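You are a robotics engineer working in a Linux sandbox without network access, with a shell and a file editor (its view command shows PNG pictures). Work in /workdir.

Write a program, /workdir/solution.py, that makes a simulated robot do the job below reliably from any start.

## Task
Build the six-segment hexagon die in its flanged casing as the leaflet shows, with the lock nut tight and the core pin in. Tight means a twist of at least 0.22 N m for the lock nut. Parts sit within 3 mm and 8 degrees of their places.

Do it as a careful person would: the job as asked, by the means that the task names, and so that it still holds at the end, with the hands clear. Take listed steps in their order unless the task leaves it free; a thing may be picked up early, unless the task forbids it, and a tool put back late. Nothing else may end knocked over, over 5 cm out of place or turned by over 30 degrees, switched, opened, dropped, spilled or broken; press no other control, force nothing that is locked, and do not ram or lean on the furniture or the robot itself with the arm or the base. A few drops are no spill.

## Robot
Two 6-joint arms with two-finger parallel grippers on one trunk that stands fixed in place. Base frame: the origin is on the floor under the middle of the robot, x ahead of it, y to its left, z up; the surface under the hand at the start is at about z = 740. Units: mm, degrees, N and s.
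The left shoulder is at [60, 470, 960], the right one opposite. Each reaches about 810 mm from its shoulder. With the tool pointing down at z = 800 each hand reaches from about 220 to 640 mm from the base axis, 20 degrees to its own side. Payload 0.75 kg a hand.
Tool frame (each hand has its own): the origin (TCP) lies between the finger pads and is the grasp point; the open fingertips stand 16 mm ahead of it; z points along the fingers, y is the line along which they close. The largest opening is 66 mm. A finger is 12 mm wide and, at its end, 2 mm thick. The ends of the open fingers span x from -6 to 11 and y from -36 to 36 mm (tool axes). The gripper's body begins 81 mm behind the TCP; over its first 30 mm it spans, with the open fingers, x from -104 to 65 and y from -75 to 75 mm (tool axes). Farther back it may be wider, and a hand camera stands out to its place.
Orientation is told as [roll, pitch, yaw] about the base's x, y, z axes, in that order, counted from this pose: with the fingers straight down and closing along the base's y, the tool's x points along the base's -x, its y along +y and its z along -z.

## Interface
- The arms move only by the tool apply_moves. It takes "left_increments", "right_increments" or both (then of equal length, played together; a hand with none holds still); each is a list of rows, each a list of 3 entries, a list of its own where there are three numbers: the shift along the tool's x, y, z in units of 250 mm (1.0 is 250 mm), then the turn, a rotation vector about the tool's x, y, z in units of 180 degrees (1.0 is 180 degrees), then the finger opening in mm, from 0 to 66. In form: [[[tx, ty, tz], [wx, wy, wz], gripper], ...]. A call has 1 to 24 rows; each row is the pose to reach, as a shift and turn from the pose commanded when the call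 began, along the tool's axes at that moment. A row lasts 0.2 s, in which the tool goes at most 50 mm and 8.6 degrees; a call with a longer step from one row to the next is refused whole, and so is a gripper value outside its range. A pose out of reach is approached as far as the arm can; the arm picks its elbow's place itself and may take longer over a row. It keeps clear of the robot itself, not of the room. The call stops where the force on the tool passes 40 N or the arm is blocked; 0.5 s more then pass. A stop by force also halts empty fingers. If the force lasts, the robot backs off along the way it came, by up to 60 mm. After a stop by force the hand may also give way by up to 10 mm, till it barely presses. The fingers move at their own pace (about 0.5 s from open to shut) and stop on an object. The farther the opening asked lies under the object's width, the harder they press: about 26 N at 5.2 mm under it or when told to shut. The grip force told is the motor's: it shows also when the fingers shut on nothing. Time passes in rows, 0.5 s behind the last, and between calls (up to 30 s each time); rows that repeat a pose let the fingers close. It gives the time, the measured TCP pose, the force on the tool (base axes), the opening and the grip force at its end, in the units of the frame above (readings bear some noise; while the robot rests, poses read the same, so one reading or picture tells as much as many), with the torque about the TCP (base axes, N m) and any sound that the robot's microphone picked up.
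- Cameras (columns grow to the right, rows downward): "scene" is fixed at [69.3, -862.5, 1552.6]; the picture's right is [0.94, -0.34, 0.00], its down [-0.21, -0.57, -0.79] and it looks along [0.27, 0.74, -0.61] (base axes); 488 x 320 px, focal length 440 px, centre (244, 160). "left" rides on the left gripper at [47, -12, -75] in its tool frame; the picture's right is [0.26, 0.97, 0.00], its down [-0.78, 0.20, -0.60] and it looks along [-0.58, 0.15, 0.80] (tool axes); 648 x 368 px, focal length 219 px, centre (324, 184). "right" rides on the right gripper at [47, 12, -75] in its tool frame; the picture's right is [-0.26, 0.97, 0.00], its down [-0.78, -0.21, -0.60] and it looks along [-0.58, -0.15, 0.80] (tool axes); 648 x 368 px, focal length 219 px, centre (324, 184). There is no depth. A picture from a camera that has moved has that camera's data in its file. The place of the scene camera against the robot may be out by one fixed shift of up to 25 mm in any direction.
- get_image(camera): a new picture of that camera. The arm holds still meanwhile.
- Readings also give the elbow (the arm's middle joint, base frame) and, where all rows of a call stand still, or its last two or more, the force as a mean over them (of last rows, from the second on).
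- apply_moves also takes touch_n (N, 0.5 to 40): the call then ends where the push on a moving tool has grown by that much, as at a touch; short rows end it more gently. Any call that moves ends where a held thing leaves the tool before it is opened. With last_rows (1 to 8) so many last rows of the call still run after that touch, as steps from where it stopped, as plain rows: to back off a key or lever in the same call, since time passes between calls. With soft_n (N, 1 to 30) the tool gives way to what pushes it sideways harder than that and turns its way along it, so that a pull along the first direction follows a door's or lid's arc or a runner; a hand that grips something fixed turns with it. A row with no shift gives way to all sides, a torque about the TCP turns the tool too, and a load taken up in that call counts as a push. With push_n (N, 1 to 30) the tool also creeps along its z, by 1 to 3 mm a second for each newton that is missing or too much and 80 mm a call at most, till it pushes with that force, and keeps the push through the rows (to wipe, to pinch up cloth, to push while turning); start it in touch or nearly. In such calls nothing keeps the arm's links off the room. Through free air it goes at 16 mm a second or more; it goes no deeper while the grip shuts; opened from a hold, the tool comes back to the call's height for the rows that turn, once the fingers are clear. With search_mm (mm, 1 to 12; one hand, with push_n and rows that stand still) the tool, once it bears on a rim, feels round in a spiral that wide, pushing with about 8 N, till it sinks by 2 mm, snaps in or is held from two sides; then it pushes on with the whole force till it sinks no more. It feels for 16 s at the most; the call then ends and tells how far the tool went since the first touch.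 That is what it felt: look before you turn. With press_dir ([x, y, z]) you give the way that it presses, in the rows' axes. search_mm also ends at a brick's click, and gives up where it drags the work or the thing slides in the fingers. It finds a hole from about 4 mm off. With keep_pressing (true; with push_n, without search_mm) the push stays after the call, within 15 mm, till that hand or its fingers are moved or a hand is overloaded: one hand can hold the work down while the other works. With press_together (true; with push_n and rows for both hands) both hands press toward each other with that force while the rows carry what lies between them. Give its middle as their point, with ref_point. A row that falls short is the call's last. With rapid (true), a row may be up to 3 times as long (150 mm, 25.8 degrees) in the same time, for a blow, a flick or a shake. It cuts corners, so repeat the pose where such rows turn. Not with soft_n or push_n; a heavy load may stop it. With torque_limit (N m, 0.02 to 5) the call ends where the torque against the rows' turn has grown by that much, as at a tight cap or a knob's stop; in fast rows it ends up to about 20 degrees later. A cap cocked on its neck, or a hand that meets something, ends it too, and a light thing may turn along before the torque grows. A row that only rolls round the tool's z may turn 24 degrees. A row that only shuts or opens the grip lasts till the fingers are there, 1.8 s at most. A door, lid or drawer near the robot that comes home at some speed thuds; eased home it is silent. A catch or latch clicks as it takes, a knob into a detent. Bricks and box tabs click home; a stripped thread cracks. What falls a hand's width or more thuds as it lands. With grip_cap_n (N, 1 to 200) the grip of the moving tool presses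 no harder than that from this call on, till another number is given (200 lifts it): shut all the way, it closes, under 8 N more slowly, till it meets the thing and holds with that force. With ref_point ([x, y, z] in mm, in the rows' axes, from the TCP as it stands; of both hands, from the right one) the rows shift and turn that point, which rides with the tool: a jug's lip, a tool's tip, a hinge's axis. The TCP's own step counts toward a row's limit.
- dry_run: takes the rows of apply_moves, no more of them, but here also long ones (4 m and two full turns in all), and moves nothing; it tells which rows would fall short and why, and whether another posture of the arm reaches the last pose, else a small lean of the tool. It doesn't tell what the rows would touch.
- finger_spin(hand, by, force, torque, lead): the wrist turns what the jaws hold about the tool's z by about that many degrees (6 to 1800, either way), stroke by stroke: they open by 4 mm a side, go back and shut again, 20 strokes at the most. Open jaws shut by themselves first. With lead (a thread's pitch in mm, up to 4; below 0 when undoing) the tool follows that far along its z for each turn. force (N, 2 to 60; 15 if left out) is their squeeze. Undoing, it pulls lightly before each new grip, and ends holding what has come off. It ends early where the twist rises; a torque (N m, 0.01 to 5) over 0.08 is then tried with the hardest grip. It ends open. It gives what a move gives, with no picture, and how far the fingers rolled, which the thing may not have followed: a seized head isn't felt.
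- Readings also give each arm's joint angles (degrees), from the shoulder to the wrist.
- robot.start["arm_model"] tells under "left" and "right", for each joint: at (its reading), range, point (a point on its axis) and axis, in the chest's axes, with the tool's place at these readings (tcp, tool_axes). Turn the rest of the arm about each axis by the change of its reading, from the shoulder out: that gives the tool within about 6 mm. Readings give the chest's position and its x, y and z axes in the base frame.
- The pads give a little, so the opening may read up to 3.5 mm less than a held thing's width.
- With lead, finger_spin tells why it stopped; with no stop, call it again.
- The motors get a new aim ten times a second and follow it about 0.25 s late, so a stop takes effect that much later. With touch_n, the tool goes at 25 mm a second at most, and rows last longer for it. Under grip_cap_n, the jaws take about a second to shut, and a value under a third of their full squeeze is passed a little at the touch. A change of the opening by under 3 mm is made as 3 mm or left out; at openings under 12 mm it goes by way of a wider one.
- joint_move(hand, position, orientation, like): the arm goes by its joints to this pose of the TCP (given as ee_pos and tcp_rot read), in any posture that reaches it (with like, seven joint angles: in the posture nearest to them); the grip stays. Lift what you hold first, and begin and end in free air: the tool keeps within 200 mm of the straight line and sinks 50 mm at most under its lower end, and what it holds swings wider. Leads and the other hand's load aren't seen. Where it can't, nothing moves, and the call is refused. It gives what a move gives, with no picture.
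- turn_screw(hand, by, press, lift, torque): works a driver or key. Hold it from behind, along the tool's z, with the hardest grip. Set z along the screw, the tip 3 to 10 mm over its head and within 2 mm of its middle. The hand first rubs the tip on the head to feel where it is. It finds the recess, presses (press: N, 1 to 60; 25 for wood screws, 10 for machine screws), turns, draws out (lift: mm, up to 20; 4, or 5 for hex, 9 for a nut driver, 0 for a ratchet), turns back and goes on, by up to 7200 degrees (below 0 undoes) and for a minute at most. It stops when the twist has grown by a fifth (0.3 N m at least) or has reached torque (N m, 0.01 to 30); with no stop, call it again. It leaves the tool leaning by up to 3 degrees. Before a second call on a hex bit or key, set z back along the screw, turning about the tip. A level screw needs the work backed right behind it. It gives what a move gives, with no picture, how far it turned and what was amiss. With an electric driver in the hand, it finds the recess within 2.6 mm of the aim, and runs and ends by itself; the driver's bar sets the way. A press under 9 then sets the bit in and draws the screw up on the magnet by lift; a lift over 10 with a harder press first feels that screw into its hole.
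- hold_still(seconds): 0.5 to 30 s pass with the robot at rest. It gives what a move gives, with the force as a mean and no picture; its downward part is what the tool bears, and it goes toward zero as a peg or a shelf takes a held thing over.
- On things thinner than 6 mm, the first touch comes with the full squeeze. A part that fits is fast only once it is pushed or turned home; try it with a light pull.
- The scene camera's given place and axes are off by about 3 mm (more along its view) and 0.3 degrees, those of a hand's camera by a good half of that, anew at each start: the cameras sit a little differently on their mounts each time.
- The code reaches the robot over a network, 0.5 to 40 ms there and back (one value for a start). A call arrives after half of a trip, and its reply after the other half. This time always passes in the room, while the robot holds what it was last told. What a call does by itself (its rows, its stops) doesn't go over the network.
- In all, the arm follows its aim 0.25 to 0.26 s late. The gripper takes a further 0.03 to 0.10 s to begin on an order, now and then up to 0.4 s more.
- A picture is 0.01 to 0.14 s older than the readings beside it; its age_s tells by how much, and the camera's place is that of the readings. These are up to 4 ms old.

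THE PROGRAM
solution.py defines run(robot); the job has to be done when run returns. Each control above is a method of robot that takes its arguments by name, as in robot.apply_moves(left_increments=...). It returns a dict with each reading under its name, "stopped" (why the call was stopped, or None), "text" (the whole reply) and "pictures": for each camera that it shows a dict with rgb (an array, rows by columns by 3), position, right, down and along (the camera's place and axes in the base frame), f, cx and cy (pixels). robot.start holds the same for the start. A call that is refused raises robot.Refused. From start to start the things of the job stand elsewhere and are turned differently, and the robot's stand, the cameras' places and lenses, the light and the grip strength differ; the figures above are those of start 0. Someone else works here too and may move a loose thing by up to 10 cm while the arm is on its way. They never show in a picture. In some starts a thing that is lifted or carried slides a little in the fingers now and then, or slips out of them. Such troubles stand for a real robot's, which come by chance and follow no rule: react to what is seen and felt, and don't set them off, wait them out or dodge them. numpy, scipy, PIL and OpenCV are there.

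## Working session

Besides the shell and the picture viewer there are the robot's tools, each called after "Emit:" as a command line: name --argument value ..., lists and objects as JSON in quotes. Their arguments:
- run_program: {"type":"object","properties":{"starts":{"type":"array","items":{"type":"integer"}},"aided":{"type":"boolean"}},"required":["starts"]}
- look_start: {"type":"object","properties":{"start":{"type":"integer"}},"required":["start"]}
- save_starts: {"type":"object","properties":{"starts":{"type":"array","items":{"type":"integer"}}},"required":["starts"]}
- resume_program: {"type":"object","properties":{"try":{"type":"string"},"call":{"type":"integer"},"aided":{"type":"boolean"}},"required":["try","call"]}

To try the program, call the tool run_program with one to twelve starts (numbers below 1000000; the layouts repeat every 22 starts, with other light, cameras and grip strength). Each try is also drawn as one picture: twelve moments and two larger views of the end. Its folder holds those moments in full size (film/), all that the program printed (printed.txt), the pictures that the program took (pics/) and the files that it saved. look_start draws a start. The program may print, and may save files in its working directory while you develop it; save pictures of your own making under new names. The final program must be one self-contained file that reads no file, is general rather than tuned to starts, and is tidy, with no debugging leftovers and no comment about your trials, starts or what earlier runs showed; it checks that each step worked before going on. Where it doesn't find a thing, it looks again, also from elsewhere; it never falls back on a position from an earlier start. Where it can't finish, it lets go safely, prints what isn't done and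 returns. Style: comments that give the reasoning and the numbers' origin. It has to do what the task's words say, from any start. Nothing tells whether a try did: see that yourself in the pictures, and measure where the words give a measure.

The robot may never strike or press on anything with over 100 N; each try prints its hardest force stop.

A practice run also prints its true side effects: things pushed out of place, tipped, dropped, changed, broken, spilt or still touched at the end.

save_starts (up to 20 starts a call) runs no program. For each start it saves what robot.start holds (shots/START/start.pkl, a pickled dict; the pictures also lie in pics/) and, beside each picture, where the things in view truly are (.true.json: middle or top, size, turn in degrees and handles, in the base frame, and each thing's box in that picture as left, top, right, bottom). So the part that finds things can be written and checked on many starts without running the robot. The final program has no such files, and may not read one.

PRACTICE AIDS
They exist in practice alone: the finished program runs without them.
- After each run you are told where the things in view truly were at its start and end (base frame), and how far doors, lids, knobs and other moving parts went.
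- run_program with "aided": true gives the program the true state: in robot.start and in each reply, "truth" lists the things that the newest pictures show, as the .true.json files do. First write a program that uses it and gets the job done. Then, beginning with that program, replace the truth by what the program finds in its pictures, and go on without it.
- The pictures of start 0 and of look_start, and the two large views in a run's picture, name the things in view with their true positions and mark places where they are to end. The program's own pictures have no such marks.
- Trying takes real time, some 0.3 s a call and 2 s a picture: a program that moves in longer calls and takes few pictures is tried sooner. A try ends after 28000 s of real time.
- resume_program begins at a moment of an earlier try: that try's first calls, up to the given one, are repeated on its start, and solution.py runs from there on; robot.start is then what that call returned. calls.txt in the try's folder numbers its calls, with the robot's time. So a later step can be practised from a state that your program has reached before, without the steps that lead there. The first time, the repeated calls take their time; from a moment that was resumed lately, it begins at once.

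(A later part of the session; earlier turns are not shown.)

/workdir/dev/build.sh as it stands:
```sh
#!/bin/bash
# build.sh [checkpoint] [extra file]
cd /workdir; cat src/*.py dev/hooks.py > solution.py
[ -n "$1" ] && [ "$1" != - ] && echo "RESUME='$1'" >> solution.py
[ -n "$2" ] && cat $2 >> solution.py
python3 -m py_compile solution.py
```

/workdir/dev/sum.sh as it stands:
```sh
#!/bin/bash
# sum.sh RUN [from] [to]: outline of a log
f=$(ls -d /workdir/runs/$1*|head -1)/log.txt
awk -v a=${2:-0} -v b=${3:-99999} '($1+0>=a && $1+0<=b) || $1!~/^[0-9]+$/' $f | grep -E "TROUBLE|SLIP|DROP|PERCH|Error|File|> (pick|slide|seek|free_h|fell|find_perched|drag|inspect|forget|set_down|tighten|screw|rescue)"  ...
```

Emit:
run_program --starts '[110,111,112,113,114,115,116,117,118,119,120]'

```text
start 110: the program ran to its end; ended at 877 s after 520 calls; force stops 0; side effects: none; picture: runs/034_start110/film.png
truly, at the start (base frame, mm): flanged casing middle [333.0, -122.0, 757.0], turned 169.0 degrees; hex ejector middle [540.0, 58.0, 759.0], turned 121.0 degrees; carbide segment middle [384.0, -44.0, 754.0], turned 35.0 degrees; carbide segment middle [460.0, 226.0, 754.0], turned -21.0 degrees; carbide segment middle [518.0, 276.0, 754.0], turned 130.0 degrees; carbide segment middle [551.0, 22.0, 754.0], turned 65.0 degrees; carbide segment middle [336.0, -6.0, 754.0], turned -152.0 degrees; carbide segment middle [453.0, 39.0, 754.0], turned 98.0 degrees; clamp ring middle [400.0, 194.0, 748.0], turned -173.0 degrees; core pin middle [556.0, -133.0, 779.0], turned -100.0 degrees; lock nut middle [428.0, -212.0, 755.0], turned 102.0 degrees; blue piercing punch middle [510.0, 421.0, 779.0], turned -90.0 degrees; pin block middle [559.0,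 -112.0, 753.0], turned -100.0 degrees; keeper disc middle [390.0, 475.0, 748.0], turned -75.0 degrees; yellow hexagon punch middle [510.0, 465.0, 778.0], turned -90.0 degrees; thumb nut middle [285.0, 500.0, 748.0], turned -90.0 degrees
truly, at the end (base frame, mm): flanged casing middle [301.0, -11.0, 757.0], turned 155.0 degrees; hex ejector middle [301.0, -11.0, 767.0], turned 95.0 degrees; carbide segment middle [291.0, -19.0, 776.0], turned -145.0 degrees; carbide segment middle [312.0, -5.0, 776.0], turned 35.0 degrees; carbide segment middle [300.0, 1.0, 776.0], turned 95.0 degrees; carbide segment middle [302.0, -24.0, 776.0], turned -85.0 degrees; carbide segment middle [290.0, -6.0, 776.0], turned 155.0 degrees; carbide segment middle [313.0, -17.0, 776.0], turned -26.0 degrees; clamp ring middle [301.0, -11.0, 782.0], turned 155.0 degrees; core pin middle [301.0, -11.0, 781.0], turned -89.0 degrees; lock nut middle [301.0, -11.0, 781.0], turned 5.0 degrees; keeper disc middle [390.0, 475.0, 748.0], turned -75.0 degrees; blue piercing punch middle [510.0, 421.0, 779.0], turned -90.0 degrees; yellow hexagon punch middle [510.0, 465.0, 778.0], turned -90.0 degrees; red upsetting punch middle [510.0, 509.0, 779.0], turned -90.0 degrees; pin block middle [559.0, -112.0, 753.0], turned -100.0 degrees
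The die is built; the nut bore 0.35 N m.

start 111: the program ran to its end; ended at 828 s after 482 calls; force stops 0; side effects: none; picture: runs/034_start111/film.png
truly, at the start (base frame, mm): flanged casing middle [299.0, -90.0, 757.0], turned -22.0 degrees; hex ejector middle [465.0, -338.0, 759.0], turned -146.0 degrees; carbide segment middle [386.0, -155.0, 754.0], turned -82.0 degrees; carbide segment middle [270.0, 152.0, 754.0], turned 65.0 degrees; carbide segment middle [381.0, 140.0, 754.0], turned -172.0 degrees; carbide segment middle [473.0, 167.0, 754.0], turned -91.0 degrees; carbide segment middle [616.0, -126.0, 754.0], turned -23.0 degrees; carbide segment middle [395.0, 93.0, 754.0], turned 77.0 degrees; clamp ring middle [259.0, -248.0, 748.0], turned 107.0 degrees; core pin middle [490.0, -199.0, 779.0], turned -93.0 degrees; lock nut middle [416.0, 7.0, 755.0], turned 113.0 degrees; pin block middle [491.0, -178.0, 753.0], turned -93.0 degrees; blue piercing punch middle [510.0, 321.0, 779.0], turned -90.0 degrees; yellow hexagon punch middle [510.0, 365.0, 778.0], turned -90.0 degrees; keeper disc middle [390.0, 375.0, 748.0], turned -75.0 degrees; thumb nut middle [285.0, 400.0, 748.0], turned -90.0 degrees
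truly, at the end (base frame, mm): flanged casing middle [295.0, -15.0, 757.0], turned -45.0 degrees; hex ejector middle [294.0, -15.0, 767.0], turned -105.0 degrees; carbide segment middle [303.0, -24.0, 776.0], turned -45.0 degrees; carbide segment middle [298.0, -3.0, 776.0], turned 75.0 degrees; carbide segment middle [286.0, -6.0, 776.0], turned 135.0 degrees; carbide segment middle [282.0, -18.0, 776.0], turned -165.0 degrees; carbide segment middle [291.0, -27.0, 776.0], turned -105.0 degrees; carbide segment middle [307.0, -12.0, 776.0], turned 15.0 degrees; core pin middle [294.0, -15.0, 781.0], turned -59.0 degrees; lock nut middle [295.0, -15.0, 781.0], turned 17.0 degrees; thumb nut middle [285.0, 400.0, 748.0], turned -90.0 degrees; keeper disc middle [390.0, 375.0, 748.0], turned -75.0 degrees; cassette base middle [415.0, 530.0, 769.0], turned -90.0 degrees; pin block middle [490.0, -179.0, 753.0], turned -95.0 degrees; red upsetting punch middle [510.0, 409.0, 779.0], turned -90.0 degrees; yellow hexagon punch middle [510.0, 365.0, 778.0], turned -90.0 degrees
The die is built; the nut bore 0.36 N m.

start 112: the program ran to its end; ended at 530 s after 290 calls; force stops 0; side effects: none; picture: runs/034_start112/film.png
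truly, at the start (base frame, mm): flanged casing middle [509.0, 43.0, 757.0], turned -76.0 degrees; hex ejector middle [467.0, -167.0, 759.0], turned -66.0 degrees; carbide segment middle [353.0, 124.0, 754.0], turned 9.0 degrees; carbide segment middle [454.0, 192.0, 754.0], turned 100.0 degrees; carbide segment middle [429.0, 82.0, 754.0], turned -157.0 degrees; carbide segment middle [642.0, 87.0, 754.0], turned 148.0 degrees; carbide segment middle [530.0, 163.0, 754.0], turned 133.0 degrees; carbide segment middle [434.0, -11.0, 754.0], turned 137.0 degrees; clamp ring middle [603.0, -162.0, 748.0], turned 72.0 degrees; core pin middle [611.0, -87.0, 779.0], turned -91.0 degrees; lock nut middle [470.0, -108.0, 755.0], turned -1.0 degrees; pin block middle [611.0, -66.0, 753.0], turned -91.0 degrees; blue piercing punch middle [560.0, 471.0, 779.0], turned -90.0 degrees; keeper disc middle [440.0, 525.0, 748.0], turned -75.0 degrees; yellow hexagon punch middle [560.0, 515.0, 778.0], turned -90.0 degrees; thumb nut middle [335.0, 550.0, 748.0], turned -90.0 degrees
truly, at the end (base frame, mm): flanged casing middle [473.0, 126.0, 757.0], turned -76.0 degrees; hex ejector middle [473.0, 125.0, 767.0], turned -16.0 degrees; carbide segment middle [469.0, 137.0, 776.0], turned 104.0 degrees; carbide segment middle [489.0, 183.0, 746.0], turned -9.0 degrees; carbide segment middle [432.0, 83.0, 754.0], turned 176.0 degrees; carbide segment middle [642.0, 87.0, 754.0], turned 148.0 degrees; carbide segment middle [482.0, 134.0, 776.0], turned 44.0 degrees; carbide segment middle [434.0, -11.0, 754.0], turned 137.0 degrees; clamp ring middle [603.0, -162.0, 748.0], turned 72.0 degrees; core pin middle [611.0, -87.0, 779.0], turned -91.0 degrees; lock nut middle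 [470.0, -108.0, 755.0], turned -1.0 degrees; pin block middle [611.0, -66.0, 753.0], turned -91.0 degrees; leaflet middle [783.0, 28.0, 873.0], turned -89.0 degrees; blue piercing punch middle [560.0, 471.0, 779.0], turned -90.0 degrees; yellow hexagon punch middle [560.0, 515.0, 778.0], turned -90.0 degrees; punch stand middle [560.0, 515.0, 752.0], turned -90.0 degrees
Trouble: the left arm's move ended early (stopped in row 5 (left hand): the held thing left the tool; the commanded pose is now the measured one)
Trouble: the left arm's move ended early (stopped in row 4 (left hand): the held thing left the tool; the commanded pose is now the measured one)
Trouble: no way to take hold of the segment
Trouble: no way to take hold of the segment
Trouble: no way to take hold of the segment
Trouble: no way to take hold of the segment
Trouble: no way to take hold of the segment
Trouble: no way to take hold of the segment
Not done: segment, ring, nut, tight nut, pin

start 113: the program ran to its end; ended at 848 s after 498 calls; force stops 0; side effects: none; picture: runs/034_start113/film.png
truly, at the start (base frame, mm): flanged casing middle [466.0, 270.0, 757.0], turned 159.0 degrees; hex ejector middle [464.0, -76.0, 759.0], turned -7.0 degrees; carbide segment middle [402.0, 65.0, 754.0], turned 76.0 degrees; carbide segment middle [447.0, 90.0, 754.0], turned 114.0 degrees; carbide segment middle [442.0, 46.0, 754.0], turned -82.0 degrees; carbide segment middle [496.0, 434.0, 754.0], turned 15.0 degrees; carbide segment middle [444.0, 130.0, 754.0], turned -168.0 degrees; carbide segment middle [616.0, 167.0, 754.0], turned 72.0 degrees; clamp ring middle [373.0, -44.0, 748.0], turned -4.0 degrees; core pin middle [575.0, -97.0, 779.0], turned -75.0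 degrees; lock nut middle [525.0, 125.0, 755.0], turned 79.0 degrees; pin block middle [569.0, -76.0, 753.0], turned -75.0 degrees; blue piercing punch middle [560.0, 521.0, 779.0], turned -90.0 degrees; keeper disc middle [440.0, 575.0, 748.0], turned -75.0 degrees; thumb nut middle [335.0, 600.0, 748.0], turned -90.0 degrees; yellow hexagon punch middle [560.0, 565.0, 778.0], turned -90.0 degrees
truly, at the end (base frame, mm): flanged casing middle [337.0, -4.0, 757.0], turned 122.0 degrees; hex ejector middle [337.0, -4.0, 767.0], turned 1.0 degrees; carbide segment middle [330.0, 7.0, 776.0], turned 121.0 degrees; carbide segment middle [343.0, 6.0, 776.0], turned 61.0 degrees; carbide segment middle [331.0, -15.0, 776.0], turned -119.0 degrees; carbide segment middle [349.0, -4.0, 776.0], turned 0.0 degrees; carbide segment middle [324.0, -5.0, 776.0], turned -179.0 degrees; carbide segment middle [343.0, -15.0, 776.0], turned -59.0 degrees; core pin middle [337.0, -4.0, 781.0], turned -22.0 degrees; lock nut middle [337.0, -4.0, 781.0], turned 67.0 degrees; thumb nut middle [335.0, 600.0, 748.0], turned -90.0 degrees; pin block middle [569.0, -77.0, 753.0], turned -76.0 degrees; keeper disc middle [440.0, 575.0, 748.0], turned -75.0 degrees; blue piercing punch middle [560.0, 521.0, 779.0], turned -90.0 degrees; yellow hexagon punch middle [560.0, 565.0, 778.0], turned -90.0 degrees; punch stand middle [560.0, 565.0, 752.0], turned -90.0 degrees
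The die is built; the nut bore 0.40 N m.

start 114: the program ran to its end; ended at 1055 s after 631 calls; force stops 0; side effects: none; picture: runs/034_start114/film.png
truly, at the start (base frame, mm): flanged casing middle [412.0, 99.0, 757.0], turned 22.0 degrees; hex ejector middle [348.0, 7.0, 759.0], turned 42.0 degrees; carbide segment middle [467.0, -3.0, 754.0], turned 7.0 degrees; carbide segment middle [475.0, -81.0, 754.0], turned -70.0 degrees; carbide segment middle [493.0, 271.0, 754.0], turned 162.0 degrees; carbide segment middle [501.0, -35.0, 754.0], turned -105.0 degrees; carbide segment middle [555.0, 141.0, 754.0], turned 90.0 degrees; carbide segment middle [528.0, 28.0, 754.0], turned -94.0 degrees; clamp ring middle [423.0, 274.0, 748.0], turned -134.0 degrees; core pin middle [631.0, -103.0, 779.0], turned -105.0 degrees; lock nut middle [314.0, -89.0, 755.0], turned 128.0 degrees; blue piercing punch middle [560.0, 471.0, 779.0], turned -90.0 degrees; punch stand middle [560.0, 515.0, 752.0], turned -90.0 degrees; keeper disc middle [440.0, 525.0, 748.0], turned -75.0 degrees; red upsetting punch middle [560.0, 559.0, 779.0], turned -90.0 degrees; cassette base middle [465.0, 680.0, 769.0], turned -90.0 degrees
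truly, at the end (base frame, mm): flanged casing middle [343.0, 12.0, 757.0], turned 1.0 degrees; hex ejector middle [343.0, 12.0, 767.0], turned 61.0 degrees; carbide segment middle [336.0, 23.0, 776.0], turned 122.0 degrees; carbide segment middle [349.0, 1.0, 776.0], turned -59.0 degrees; carbide segment middle [349.0, 22.0, 776.0], turned 61.0 degrees; carbide segment middle [337.0, 1.0, 776.0], turned -119.0 degrees; carbide segment middle [355.0, 12.0, 776.0], turned 1.0 degrees; carbide segment middle [330.0, 11.0, 776.0], turned -179.0 degrees; clamp ring middle [343.0, 11.0, 782.0], turned -179.0 degrees; core pin middle [343.0, 11.0, 781.0], turned -102.0 degrees; lock nut middle [343.0, 12.0, 781.0], turned 121.0 degrees; thumb nut middle [335.0, 550.0, 748.0], turned -90.0 degrees; keeper disc middle [440.0, 525.0, 748.0], turned -75.0 degrees; blue piercing punch middle [560.0, 471.0, 779.0], turned -90.0 degrees; pin block middle [635.0, -84.0, 753.0], turned -107.0 degrees; yellow hexagon punch middle [560.0, 515.0, 778.0], turned -90.0 degrees
Trouble: the left arm's move ended early (stopped in row 4 (left hand): the held thing left the tool; the commanded pose is now the measured one)
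Trouble: the left arm's move ended early (stopped in row 6 (left hand): the held thing left the tool; the commanded pose is now the measured one)
The die is built; the nut bore 0.30 N m.

start 115: the program ran to its end; ended at 898 s after 525 calls; force stops 0; side effects: none; picture: runs/034_start115/film.png
truly, at the start (base frame, mm): flanged casing middle [496.0, 108.0, 757.0], turned 79.0 degrees; hex ejector middle [624.0, -37.0, 759.0], turned 75.0 degrees; carbide segment middle [598.0, 193.0, 754.0], turned -144.0 degrees; carbide segment middle [285.0, 338.0, 754.0], turned 173.0 degrees; carbide segment middle [438.0, 259.0, 754.0], turned -152.0 degrees; carbide segment middle [362.0, 78.0, 754.0], turned -140.0 degrees; carbide segment middle [406.0, 47.0, 754.0], turned 173.0 degrees; carbide segment middle [427.0, 149.0, 754.0], turned 81.0 degrees; clamp ring middle [548.0, -6.0, 748.0], turned -27.0 degrees; core pin middle [631.0, -116.0, 779.0], turned -84.0 degrees; lock nut middle [369.0, -141.0, 755.0], turned 0.0 degrees; blue piercing punch middle [560.0, 471.0, 779.0], turned -90.0 degrees; yellow hexagon punch middle [560.0, 515.0, 778.0], turned -90.0 degrees; keeper disc middle [440.0, 525.0, 748.0], turned -75.0 degrees; pin block middle [629.0, -96.0, 753.0], turned -84.0 degrees; punch stand middle [560.0, 515.0, 752.0], turned -90.0 degrees
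truly, at the end (base frame, mm): flanged casing middle [334.0, 12.0, 757.0], turned 55.0 degrees; hex ejector middle [334.0, 12.0, 767.0], turned 115.0 degrees; carbide segment middle [347.0, 11.0, 776.0], turned -5.0 degrees; carbide segment middle [327.0, 2.0, 776.0], turned -125.0 degrees; carbide segment middle [329.0, 24.0, 776.0], turned 115.0 degrees; carbide segment middle [321.0, 13.0, 776.0], turned 175.0 degrees; carbide segment middle [339.0, 1.0, 776.0], turned -65.0 degrees; carbide segment middle [341.0, 22.0, 776.0], turned 55.0 degrees; clamp ring middle [334.0, 12.0, 782.0], turned -5.0 degrees; core pin middle [334.0, 12.0, 781.0], turned -18.0 degrees; lock nut middle [334.0, 12.0, 781.0], turned -73.0 degrees; thumb nut middle [335.0, 550.0, 748.0], turned -90.0 degrees; keeper disc middle [440.0, 525.0, 748.0], turned -75.0 degrees; blue piercing punch middle [560.0, 471.0, 779.0], turned -90.0 degrees; pin block middle [628.0, -97.0, 753.0], turned -86.0 degrees; yellow hexagon punch middle [560.0, 515.0, 778.0], turned -90.0 degrees
The die is built; the nut bore 0.29 N m.

start 116: the program ran to its end; ended at 975 s after 562 calls; force stops 0; side effects: none; picture: runs/034_start116/film.png
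truly, at the start (base frame, mm): flanged casing middle [518.0, 20.0, 757.0], turned -166.0 degrees; hex ejector middle [365.0, -137.0, 747.0], turned -37.0 degrees; carbide segment middle [326.0, -163.0, 754.0], turned 144.0 degrees; carbide segment middle [596.0, 5.0, 754.0], turned 25.0 degrees; carbide segment middle [440.0, 28.0, 754.0], turned -91.0 degrees; carbide segment middle [377.0, 42.0, 754.0], turned -31.0 degrees; carbide segment middle [324.0, -17.0, 754.0], turned 127.0 degrees; carbide segment middle [271.0, -88.0, 754.0], turned -128.0 degrees; clamp ring middle [382.0, -91.0, 748.0], turned -67.0 degrees; core pin middle [537.0, -162.0, 779.0], turned -53.0 degrees; lock nut middle [395.0, -209.0, 755.0], turned 95.0 degrees; pin block middle [525.0, -145.0, 753.0], turned -53.0 degrees; leaflet middle [733.0, -3.0, 873.0], turned -93.0 degrees
truly, at the end (base frame, mm): flanged casing middle [321.0, 5.0, 757.0], turned 179.0 degrees; hex ejector middle [321.0, 5.0, 767.0], turned 119.0 degrees; carbide segment middle [315.0, 15.0, 776.0], turned 119.0 degrees; carbide segment middle [309.0, 5.0, 776.0], turned 179.0 degrees; carbide segment middle [327.0, -7.0, 776.0], turned -61.0 degrees; carbide segment middle [334.0, 4.0, 776.0], turned -1.0 degrees; carbide segment middle [328.0, 15.0, 776.0], turned 59.0 degrees; carbide segment middle [315.0, -6.0, 776.0], turned -121.0 degrees; core pin middle [321.0, 5.0, 781.0], turned -63.0 degrees; lock nut middle [321.0, 5.0, 781.0], turned 85.0 degrees; keeper disc middle [390.0, 425.0, 748.0], turned -75.0 degrees; pin block middle [524.0, -145.0, 753.0], turned -54.0 degrees; yellow hexagon punch middle [510.0, 415.0, 778.0], turned -90.0 degrees; blue piercing punch middle [510.0, 371.0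, 779.0], turned -90.0 degrees; punch stand middle [510.0, 415.0, 752.0], turned -90.0 degrees; leaflet middle [733.0, -3.0, 873.0], turned -93.0 degrees
Trouble: out of the left arm's reach
The die is built; the nut bore 0.35 N m.

start 117: the program ran to its end; ended at 959 s after 550 calls; force stops 0; side effects: none; picture: runs/034_start117/film.png
truly, at the start (base frame, mm): flanged casing middle [455.0, -133.0, 757.0], turned -119.0 degrees; hex ejector middle [486.0, 4.0, 759.0], turned 109.0 degrees; carbide segment middle [555.0, -3.0, 754.0], turned -149.0 degrees; carbide segment middle [647.0, 92.0, 754.0], turned 164.0 degrees; carbide segment middle [293.0, 6.0, 754.0], turned -162.0 degrees; carbide segment middle [350.0, 144.0, 754.0], turned 61.0 degrees; carbide segment middle [604.0, -122.0, 754.0], turned -11.0 degrees; carbide segment middle [550.0, 36.0, 754.0], turned -136.0 degrees; clamp ring middle [393.0, 1.0, 748.0], turned -148.0 degrees; core pin middle [566.0, -266.0, 779.0], turned -81.0 degrees; lock nut middle [357.0, -234.0, 755.0], turned -99.0 degrees; pin block middle [563.0, -246.0, 753.0], turned -81.0 degrees; blue piercing punch middle [560.0, 371.0, 779.0], turned -90.0 degrees
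truly, at the end (base frame, mm): flanged casing middle [460.0, -127.0, 757.0], turned -134.0 degrees; hex ejector middle [460.0, -127.0, 767.0], turned 106.0 degrees; carbide segment middle [448.0, -124.0, 776.0], turned 166.0 degrees; carbide segment middle [472.0, -130.0, 776.0], turned -13.0 degrees; carbide segment middle [456.0, -115.0, 776.0], turned 106.0 degrees; carbide segment middle [464.0, -139.0, 776.0], turned -73.0 degrees; carbide segment middle [468.0, -118.0, 776.0], turned 46.0 degrees; carbide segment middle [451.0, -136.0, 776.0], turned -134.0 degrees; clamp ring middle [460.0, -127.0, 782.0], turned -134.0 degrees; core pin middle [460.0, -127.0, 781.0], turned -113.0 degrees; lock nut middle [460.0, -127.0, 781.0], turned -172.0 degrees; pin block middle [563.0, -246.0, 753.0], turned -81.0 degrees; blue piercing punch middle [560.0, 371.0, 779.0], turned -90.0 degrees; leaflet middle [797.0, 27.0, 873.0], turned -82.0 degrees; punch stand middle [560.0, 415.0, 752.0], turned -90.0 degrees
The die is built; the nut bore 0.37 N m.

start 118: the program ran to its end; ended at 863 s after 507 calls; force stops 0; side effects: none; picture: runs/034_start118/film.png
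truly, at the start (base frame, mm): flanged casing middle [513.0, 60.0, 757.0], turned 161.0 degrees; hex ejector middle [332.0, -240.0, 759.0], turned 27.0 degrees; carbide segment middle [306.0, 190.0, 754.0], turned -144.0 degrees; carbide segment middle [388.0, 233.0, 754.0], turned 166.0 degrees; carbide segment middle [338.0, 29.0, 754.0], turned -75.0 degrees; carbide segment middle [431.0, -33.0, 754.0], turned -102.0 degrees; carbide segment middle [421.0, 26.0, 754.0], turned -14.0 degrees; carbide segment middle [396.0, 146.0, 754.0], turned 38.0 degrees; clamp ring middle [565.0, 193.0, 748.0], turned 107.0 degrees; core pin middle [565.0, -152.0, 779.0], turned -114.0 degrees; lock nut middle [368.0, -129.0, 755.0], turned -177.0 degrees; pin block middle [574.0, -133.0, 753.0], turned -114.0 degrees; blue piercing punch middle [510.0, 421.0, 779.0], turned -90.0 degrees; keeper disc middle [390.0, 475.0, 748.0], turned -75.0 degrees; thumb nut middle [285.0, 500.0, 748.0], turned -90.0 degrees; punch stand middle [510.0, 465.0, 752.0], turned -90.0 degrees
truly, at the end (base frame, mm): flanged casing middle [322.0, 13.0, 757.0], turned 135.0 degrees; hex ejector middle [322.0, 13.0, 767.0], turned 75.0 degrees; carbide segment middle [314.0, 22.0, 776.0], turned 135.0 degrees; carbide segment middle [310.0, 9.0, 776.0], turned -165.0 degrees; carbide segment middle [319.0, 1.0, 776.0], turned -105.0 degrees; carbide segment middle [332.0, 4.0, 776.0], turned -45.0 degrees; carbide segment middle [335.0, 16.0, 776.0], turned 15.0 degrees; carbide segment middle [326.0, 25.0, 776.0], turned 75.0 degrees; clamp ring middle [322.0, 13.0, 782.0], turned 15.0 degrees; core pin middle [322.0, 13.0, 781.0], turned -126.0 degrees; lock nut middle [322.0, 13.0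, 781.0], turned 67.0 degrees; keeper disc middle [390.0, 475.0, 748.0], turned -75.0 degrees; pin block middle [573.0, -133.0, 753.0], turned -115.0 degrees; leaflet middle [756.0, 78.0, 873.0], turned -90.0 degrees
The die is built; the nut bore 0.32 N m.

start 119: the program ran to its end; ended at 868 s after 507 calls; force stops 0; side effects: none; picture: runs/034_start119/film.png
truly, at the start (base frame, mm): flanged casing middle [323.0, 59.0, 757.0], turned 94.0 degrees; hex ejector middle [641.0, 28.0, 759.0], turned -46.0 degrees; carbide segment middle [558.0, 292.0, 754.0], turned 176.0 degrees; carbide segment middle [523.0, -160.0, 754.0], turned 18.0 degrees; carbide segment middle [430.0, -151.0, 754.0], turned 139.0 degrees; carbide segment middle [402.0, 196.0, 754.0], turned -176.0 degrees; carbide segment middle [415.0, -38.0, 754.0], turned 36.0 degrees; carbide segment middle [489.0, 124.0, 754.0], turned -101.0 degrees; clamp ring middle [364.0, -260.0, 748.0], turned 79.0 degrees; core pin middle [601.0, -202.0, 779.0], turned -106.0 degrees; lock nut middle [526.0, -29.0, 755.0], turned 43.0 degrees; pin block middle [607.0, -182.0, 753.0], turned -106.0 degrees; blue piercing punch middle [560.0, 371.0, 779.0], turned -90.0 degrees; thumb nut middle [335.0, 450.0, 748.0], turned -90.0 degrees; keeper disc middle [440.0, 425.0, 748.0], turned -75.0 degrees; yellow hexagon punch middle [560.0, 415.0, 778.0], turned -90.0 degrees
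truly, at the end (base frame, mm): flanged casing middle [342.0, 14.0, 757.0], turned 73.0 degrees; hex ejector middle [342.0, 14.0, 767.0], turned 14.0 degrees; carbide segment middle [339.0, 2.0, 776.0], turned -106.0 degrees; carbide segment middle [351.0, 6.0, 776.0], turned -46.0 degrees; carbide segment middle [355.0, 18.0, 776.0], turned 14.0 degrees; carbide segment middle [334.0, 24.0, 776.0], turned 134.0 degrees; carbide segment middle [346.0, 27.0, 776.0], turned 74.0 degrees; carbide segment middle [330.0, 12.0, 776.0], turned -166.0 degrees; clamp ring middle [342.0, 15.0, 782.0], turned 135.0 degrees; core pin middle [342.0, 14.0, 781.0], turned -54.0 degrees; lock nut middle [342.0, 14.0, 781.0], turned 36.0 degrees; keeper disc middle [440.0, 425.0, 748.0], turned -75.0 degrees; cassette base middle [465.0, 580.0, 769.0], turned -90.0 degrees; yellow hexagon punch middle [560.0, 415.0, 778.0], turned -90.0 degrees; red upsetting punch middle [560.0, 459.0, 779.0], turned -90.0 degrees; blue piercing punch middle [560.0, 371.0, 779.0], turned -90.0 degrees
The die is built; the nut bore 0.33 N m.

start 120: the program ran to its end; ended at 925 s after 545 calls; force stops 0; side effects: none; picture: runs/034_start120/film.png
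truly, at the start (base frame, mm): flanged casing middle [447.0, 75.0, 757.0], turned -90.0 degrees; hex ejector middle [587.0, 0.0, 759.0], turned 132.0 degrees; carbide segment middle [613.0, 305.0, 754.0], turned 47.0 degrees; carbide segment middle [296.0, 285.0, 754.0], turned -110.0 degrees; carbide segment middle [453.0, 304.0, 754.0], turned -131.0 degrees; carbide segment middle [552.0, -8.0, 754.0], turned 159.0 degrees; carbide segment middle [605.0, 128.0, 754.0], turned -114.0 degrees; carbide segment middle [551.0, 170.0, 754.0], turned 10.0 degrees; clamp ring middle [346.0, 106.0, 748.0], turned 77.0 degrees; core pin middle [646.0, -62.0, 779.0], turned -94.0 degrees; lock nut middle [443.0, -45.0, 755.0], turned -111.0 degrees; blue piercing punch middle [560.0, 471.0, 779.0], turned -90.0 degrees; yellow hexagon punch middle [560.0, 515.0, 778.0], turned -90.0 degrees; red upsetting punch middle [560.0, 559.0, 779.0], turned -90.0 degrees; keeper disc middle [440.0, 525.0, 748.0], turned -75.0 degrees; punch stand middle [560.0, 515.0, 752.0], turned -90.0 degrees
truly, at the end (base frame, mm): flanged casing middle [341.0, 10.0, 757.0], turned -105.0 degrees; hex ejector middle [341.0, 10.0, 767.0], turned -165.0 degrees; carbide segment middle [350.0, 1.0, 776.0], turned -45.0 degrees; carbide segment middle [338.0, -2.0, 776.0], turned -105.0 degrees; carbide segment middle [329.0, 6.0, 776.0], turned -165.0 degrees; carbide segment middle [345.0, 22.0, 776.0], turned 75.0 degrees; carbide segment middle [333.0, 19.0, 776.0], turned 135.0 degrees; carbide segment middle [354.0, 13.0, 776.0], turned 15.0 degrees; clamp ring middle [341.0, 10.0, 782.0], turned 75.0 degrees; lock nut middle [341.0, 10.0, 781.0], turned -48.0 degrees; thumb nut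 middle [335.0, 550.0, 748.0], turned -90.0 degrees; keeper disc middle [440.0, 525.0, 748.0], turned -75.0 degrees; pin block middle [647.0, -41.0, 753.0], turned -94.0 degrees; punch stand middle [560.0, 515.0, 752.0], turned -90.0 degrees; cassette base middle [465.0, 680.0, 769.0], turned -90.0 degrees
The die is built; the nut bore 0.33 N m.
```

View /workdir/runs/034_start112/film.png

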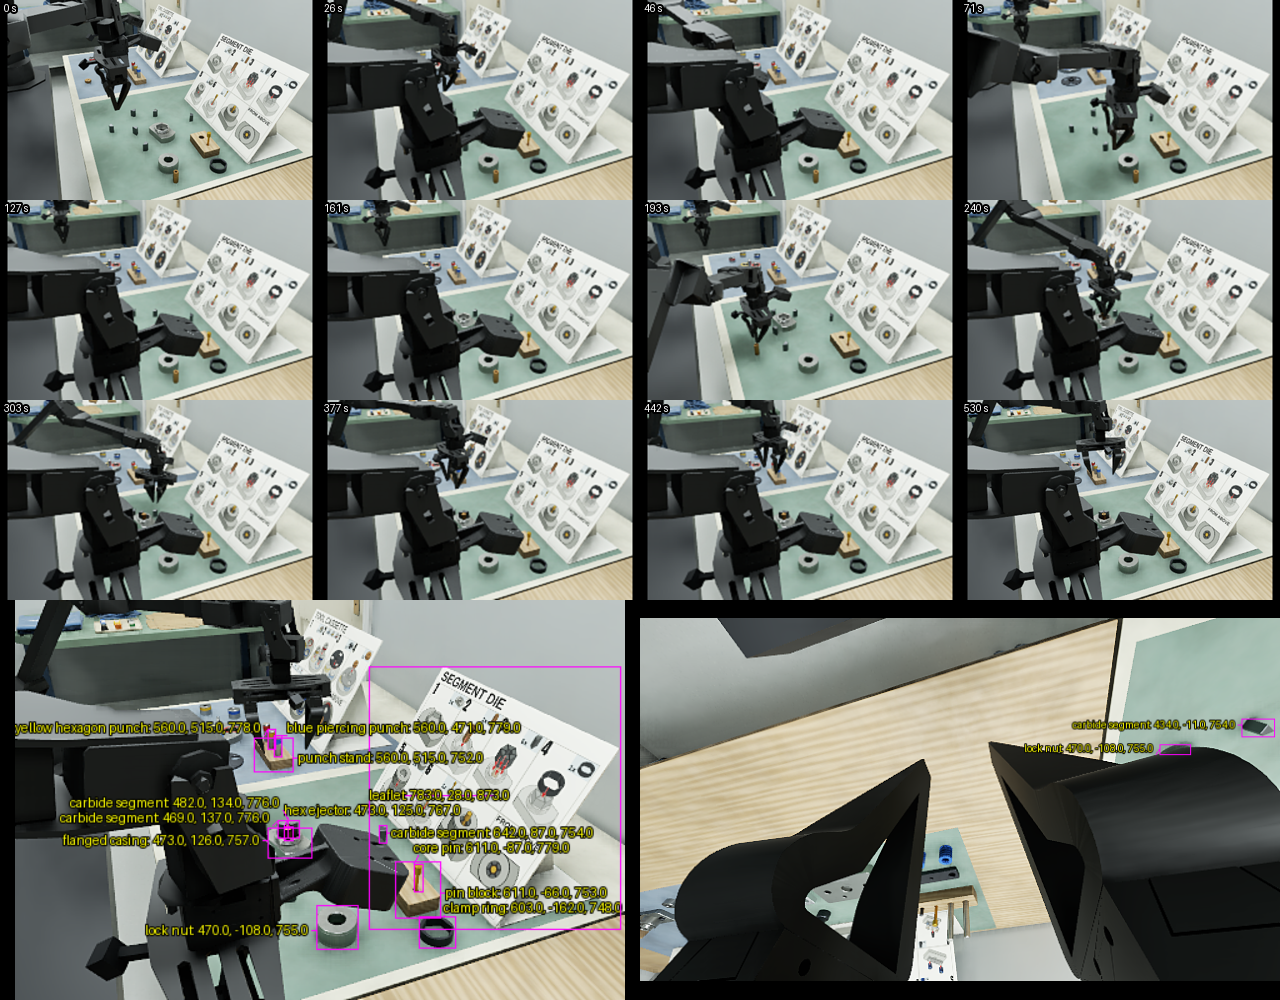

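```bash
cd /workdir; ls runs/034_start112 runs/034_start112/film | head -40; ls runs/034_start112/pics | wc -l; tail -5 runs/034_start112/calls.txt | cut -c1-200; ls runs/034_start120/film; cmp solution.py final_v1.py && echo same
```

```text
runs/034_start112:
calls.txt
film
film.png
pics
printed.txt
solution.py

runs/034_start112/film:
00_0s.png
01_26s.png
02_46s.png
03_71s.png
04_127s.png
05_161s.png
06_193s.png
07_240s.png
08_303s.png
09_377s.png
10_442s.png
11_530s.png
132
286 494.9 s apply_moves
287 496.4 s apply_moves
288 496.4 s get_image
289 528.5 s apply_moves
290 530.0 s apply_moves
00_0s.png
01_40s.png
02_64s.png
03_137s.png
04_172s.png
05_242s.png
06_300s.png
07_414s.png
08_515s.png
09_706s.png
10_827s.png
11_925s.png
same
```

```bash
cd /workdir; ls runs/034_start112/pics | grep png | tail -16 | tr '\n' ' '; python3 - <<'E'
from PIL import Image
import glob
fs=sorted(glob.glob('runs/034_start112/pics/*.png'))[-9:]
M=Image.new('RGB',(3*432,3*246))
for i,f in enumerate(fs): M.paste(Image.open(f).resize((432,246)),(i%3*432,i//3*246))
M.save('/tmp/m1.png')
fs=sorted(glob.glob('runs/034_start120/pics/*.png'))
a=Image.open(fs[-1]); b=Image.open('runs/034_start120/film/11_925s.png'); M=Image.new('RGB',(a.width+b.width,max(a.height,b.height))); M.paste(a,(0,0)); M.paste(b,(a.width,0)); M.save('/tmp/m2.png')
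E
```

```text
268_left.png 280_left.png 282_left.png 294_left.png 297_left.png 299_left.png 302_left.png 304_left.png 306_left.png 309_left.png 311_left.png 314_left.png 316_left.png 318_left.png 322_left.png 327_left.png 
```

View /tmp/m1.png

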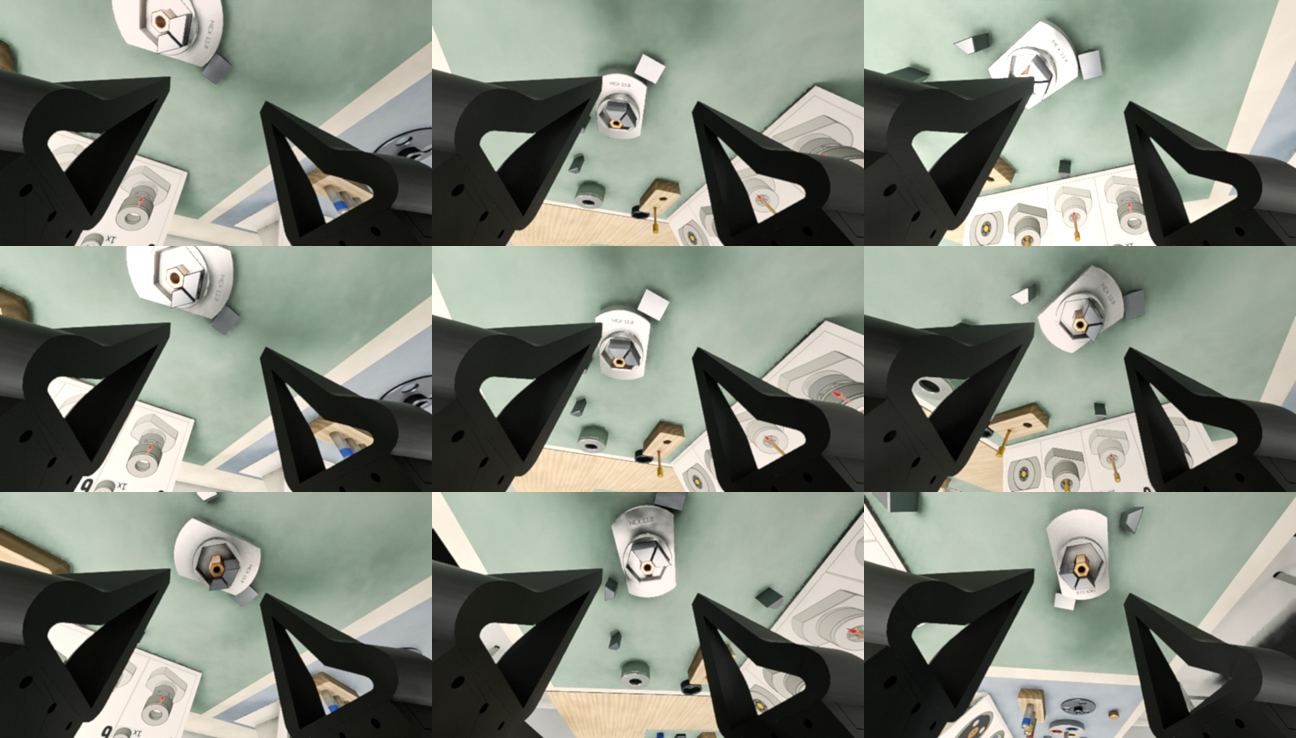

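View /tmp/m2.png

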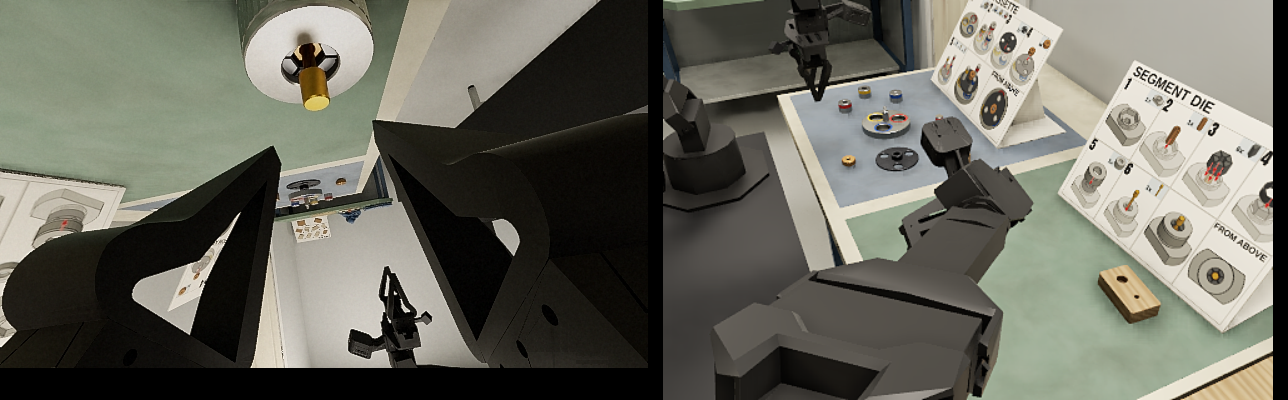

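```bash
cd /workdir; cat dev/mock.py | head -50; cat dev/why.py | head -30; dev/build.sh -
```

```text
# an ideal arm for offline tests of motion
exec(open('/workdir/dev/offv.py').read())
def mock(job,verbose=True):
    def send(self,aims,_send=Arm.send):
        def play(rows,**o):
            last=np.eye(4)
            for i,r in enumerate(rows):
                T=step_pose(np.r_[np.array(r[0])*250,np.array(r[1])*180]); s=pose_step(inverse(last)@T); last=T
                if norm(s[:3])>50 or norm(s[3:])>8.6: print('REFUSED row',i+1,norm(s[:3]),norm(s[3:]))
            return dict(stopped=None,text='')
        self.play=play; A=np.array(aims)
        if verbose: print('  send',len(aims),'to',self.true_pose(A[-1]+self.sag(A[-1]))[:3,3],'q',A[-1],'min q4 %.0f'%A[:,4].min(),'max step',np.abs(np.diff(np.r_[[self.aim],A],axis=0)).max(0))
        _send(self,aims); self.q=self.aim+self.sag(self.aim)
    Arm.send=send
def goto(arm,T): arm.q=arm.joints_for(T); arm.aim=arm.q-arm.sag(arm.q)
# why.py run cp kind: which grips there are on the lying part
exec(open('/workdir/dev/mock.py').read())
job=offjob(sys.argv[1],int(sys.argv[2])); t=[t for t in job.loose(sys.argv[3]) if lies(t.local) or t.awry][0]
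print([brief(x) for x in job.scene.things if x.parent is None and norm(x.middle()-t.middle())<130],'axis',t.pose()[:3,2],'x',t.pose()[:3,0],'in mat %.0f'%inside(job.mat,t.middle()))
R=[]
for g in grips(t,'slide'):
    T=t.pose()@g.tool
    for a in job.arms:
        e=max(job.ease(a,T),job.ease(a,job.stand_off(T)))
        if e<np.inf: R.append((job.clearance(T,g.opening,t),a.name,'w%.0f'%g.width,T[:3,3],T[:3,2],'ease %.1f'%e))
for r in sorted(R,key=lambda r:-r[0])[:5]: print('%.1f'%r[0],*r[1:])
```

Emit:
run_program --starts '[112]'

```text
start 112: the program ran to its end; ended at 984 s after 563 calls; force stops 0; side effects: none; picture: runs/035_start112/film.png
truly, at the start (base frame, mm): flanged casing middle [509.0, 43.0, 757.0], turned -76.0 degrees; hex ejector middle [467.0, -167.0, 759.0], turned -66.0 degrees; carbide segment middle [353.0, 124.0, 754.0], turned 9.0 degrees; carbide segment middle [454.0, 192.0, 754.0], turned 100.0 degrees; carbide segment middle [429.0, 82.0, 754.0], turned -157.0 degrees; carbide segment middle [642.0, 87.0, 754.0], turned 148.0 degrees; carbide segment middle [530.0, 163.0, 754.0], turned 133.0 degrees; carbide segment middle [434.0, -11.0, 754.0], turned 137.0 degrees; clamp ring middle [603.0, -162.0, 748.0], turned 72.0 degrees; core pin middle [611.0, -87.0, 779.0], turned -91.0 degrees; lock nut middle [470.0, -108.0, 755.0], turned -1.0 degrees; pin block middle [611.0, -66.0, 753.0], turned -91.0 degrees; blue piercing punch middle [560.0, 471.0, 779.0], turned -90.0 degrees; keeper disc middle [440.0, 525.0, 748.0], turned -75.0 degrees; yellow hexagon punch middle [560.0, 515.0, 778.0], turned -90.0 degrees; thumb nut middle [335.0, 550.0, 748.0], turned -90.0 degrees
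truly, at the end (base frame, mm): flanged casing middle [348.0, 7.0, 757.0], turned -120.0 degrees; hex ejector middle [348.0, 8.0, 767.0], turned -60.0 degrees; carbide segment middle [354.0, 19.0, 776.0], turned 60.0 degrees; carbide segment middle [354.0, -3.0, 776.0], turned -59.0 degrees; carbide segment middle [342.0, -3.0, 776.0], turned -119.0 degrees; carbide segment middle [336.0, 8.0, 776.0], turned -180.0 degrees; carbide segment middle [361.0, 8.0, 776.0], turned 0.0 degrees; carbide segment middle [342.0, 18.0, 776.0], turned 120.0 degrees; clamp ring middle [348.0, 7.0, 782.0], turned -60.0 degrees; core pin middle [348.0, 7.0, 781.0], turned -56.0 degrees; lock nut middle [348.0, 7.0, 781.0], turned -87.0 degrees; keeper disc middle [440.0, 525.0, 748.0], turned -75.0 degrees; pin block middle [610.0, -66.0, 753.0], turned -92.0 degrees; blue piercing punch middle [560.0, 471.0, 779.0], turned -90.0 degrees; yellow hexagon punch middle [560.0, 515.0, 778.0], turned -90.0 degrees; red upsetting punch middle [560.0, 559.0, 779.0], turned -90.0 degrees
Trouble: the right arm's move ended early (stopped in row 6 (right hand): the held thing left the tool; the commanded pose is now the measured one)
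The die is built; the nut bore 0.33 N m.
calls 563 real 1344 cpu 62 {'joint': (16, 12), 'apply': (449, 1187), 'get_i': (98, 83)}
```

```bash
cd /workdir; cat dev/offv.py; cat runs/034_start112/pics/304_left.json; echo; ls runs/035_start112 | grep cp | tr '\n' ' '; dev/sum.sh 035_start112 0 330 | head -40; grep get_image runs/034_start112/calls.txt | tail -16 | tr '\n' ';'
```

```text
# offline: job at a checkpoint, and views by number from a run's pictures
exec(open('/workdir/dev/lib.py').read())
exec(open('/workdir/dev/hooks.py').read()); Dev.out=sys.stdout; Dev.quiet=True
def rundir(r): return glob.glob('/workdir/runs/%s*'%r)[0]
def offjob(r,cp):
    class R: pass
    return restore(R,'%s/cp%d.pkl'%(rundir(r),cp))
def offviews(job,r,ns,opening=66):
    d=rundir(r)+'/pics/'; fs=sorted([f for f in os.listdir(d) if f.endswith('png') and not f.startswith('000')],key=lambda f:int(f.split('_')[0]))
    st=pickle.load(open(rundir(r)+'/survey.pkl','rb'))[0]
    class R: start=st
    out=[]
    for n in ns:
        f=fs[n-1]; name=f[:-4].split('_')[1]; arm=[a for a in job.arms if a.name==name][0]; j=json.load(open(d+f[:-3]+'json')); j['rgb']=cv2.imread(d+f)[:,:,::-1].copy()
        q0=arm.q; arm.q=arm.solve(camera_pose(j)@inverse(Arm(R,name).mount)); arm.opening=opening; v=View(arm,j); v.no=n; out.append(v); arm.q=q0
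    return out
def show(job,views,things,centre,z=2.5,h=70,cols=4):
    ims=[]
    for v in views:
        c=v.pixels(apply(inverse(v.T),centre)); x,y=(np.clip(c,h,v.size-h)-h).astype(int)
        im=cv2.resize((255*(v.rgb[y:y+2*h,x:x+2*h,::-1]/255.)**.8).astype(np.uint8),None,fx=z,fy=z,interpolation=cv2.INTER_CUBIC)
        for t in things:
            for u in (job.scene.project(v,t,*job.scene.in_sight(v,t))[0]-[x,y]+.5)*z-.5: cv2.circle(im,(int(round(u[0])),int(round(u[1]))),0,(0,0,255),-1)
        ims.append(im)
    cv2.imwrite('/workdir/v/a.png',montage(ims,cols))
{"position": [450.6, 161.3, 915.1], "right": [-0.5633, 0.8262, -0.0097], "down": [0.6797, 0.47, 0.5633], "along": [0.4698, 0.3107, -0.8263], "f": 219.3, "cx": 324.0, "cy": 184.0, "age_s": 0.046}
cp131.pkl cp161.pkl cp196.pkl cp228.pkl cp262.pkl cp280.pkl cp315.pkl cp344.pkl cp377.pkl cp407.pkl cp440.pkl cp469.pkl cp530.pkl cp59.pkl cp75.pkl cp98.pkl 59 > slide left casing@[515 45 757] ( 20 w 50) [480 130 740] y104
75 > pick right ejector@[473 -168 759] ( 0 w 13)
88 > set_down right [348 4 740] y-80
98 > pick left ejector@[348 3 759] ( 0 w 13)
131 > pick left segment@[356 126 754] ( 0 w 12)
163 > pick left segment@[536 166 753] ( 0 w 12)
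198 > pick left segment@[459 196 753] ( 0 w 12)
230 > pick left segment@[433 83 753] ( 0 w 12)
264 > slide left casing@[476 128 757] ( 0 w 50) [340 0 740] y105
280 > pick right segment@[439 -10 753] ( 10 w 12)
317 > pick left segment@[649 89 753] ( 45 w 18)
233 402.6 s get_image;244 418.6 s get_image;246 421.3 s get_image;258 438.5 s get_image;260 441.7 s get_image;262 446.3 s get_image;265 454.0 s get_image;267 456.9 s get_image;269 461.1 s get_image;271 465.5 s get_image;273 468.5 s get_image;276 474.4 s get_image;278 477.8 s get_image;280 481.0 s get_image;284 487.9 s get_image;288 496.4 s get_image;
```

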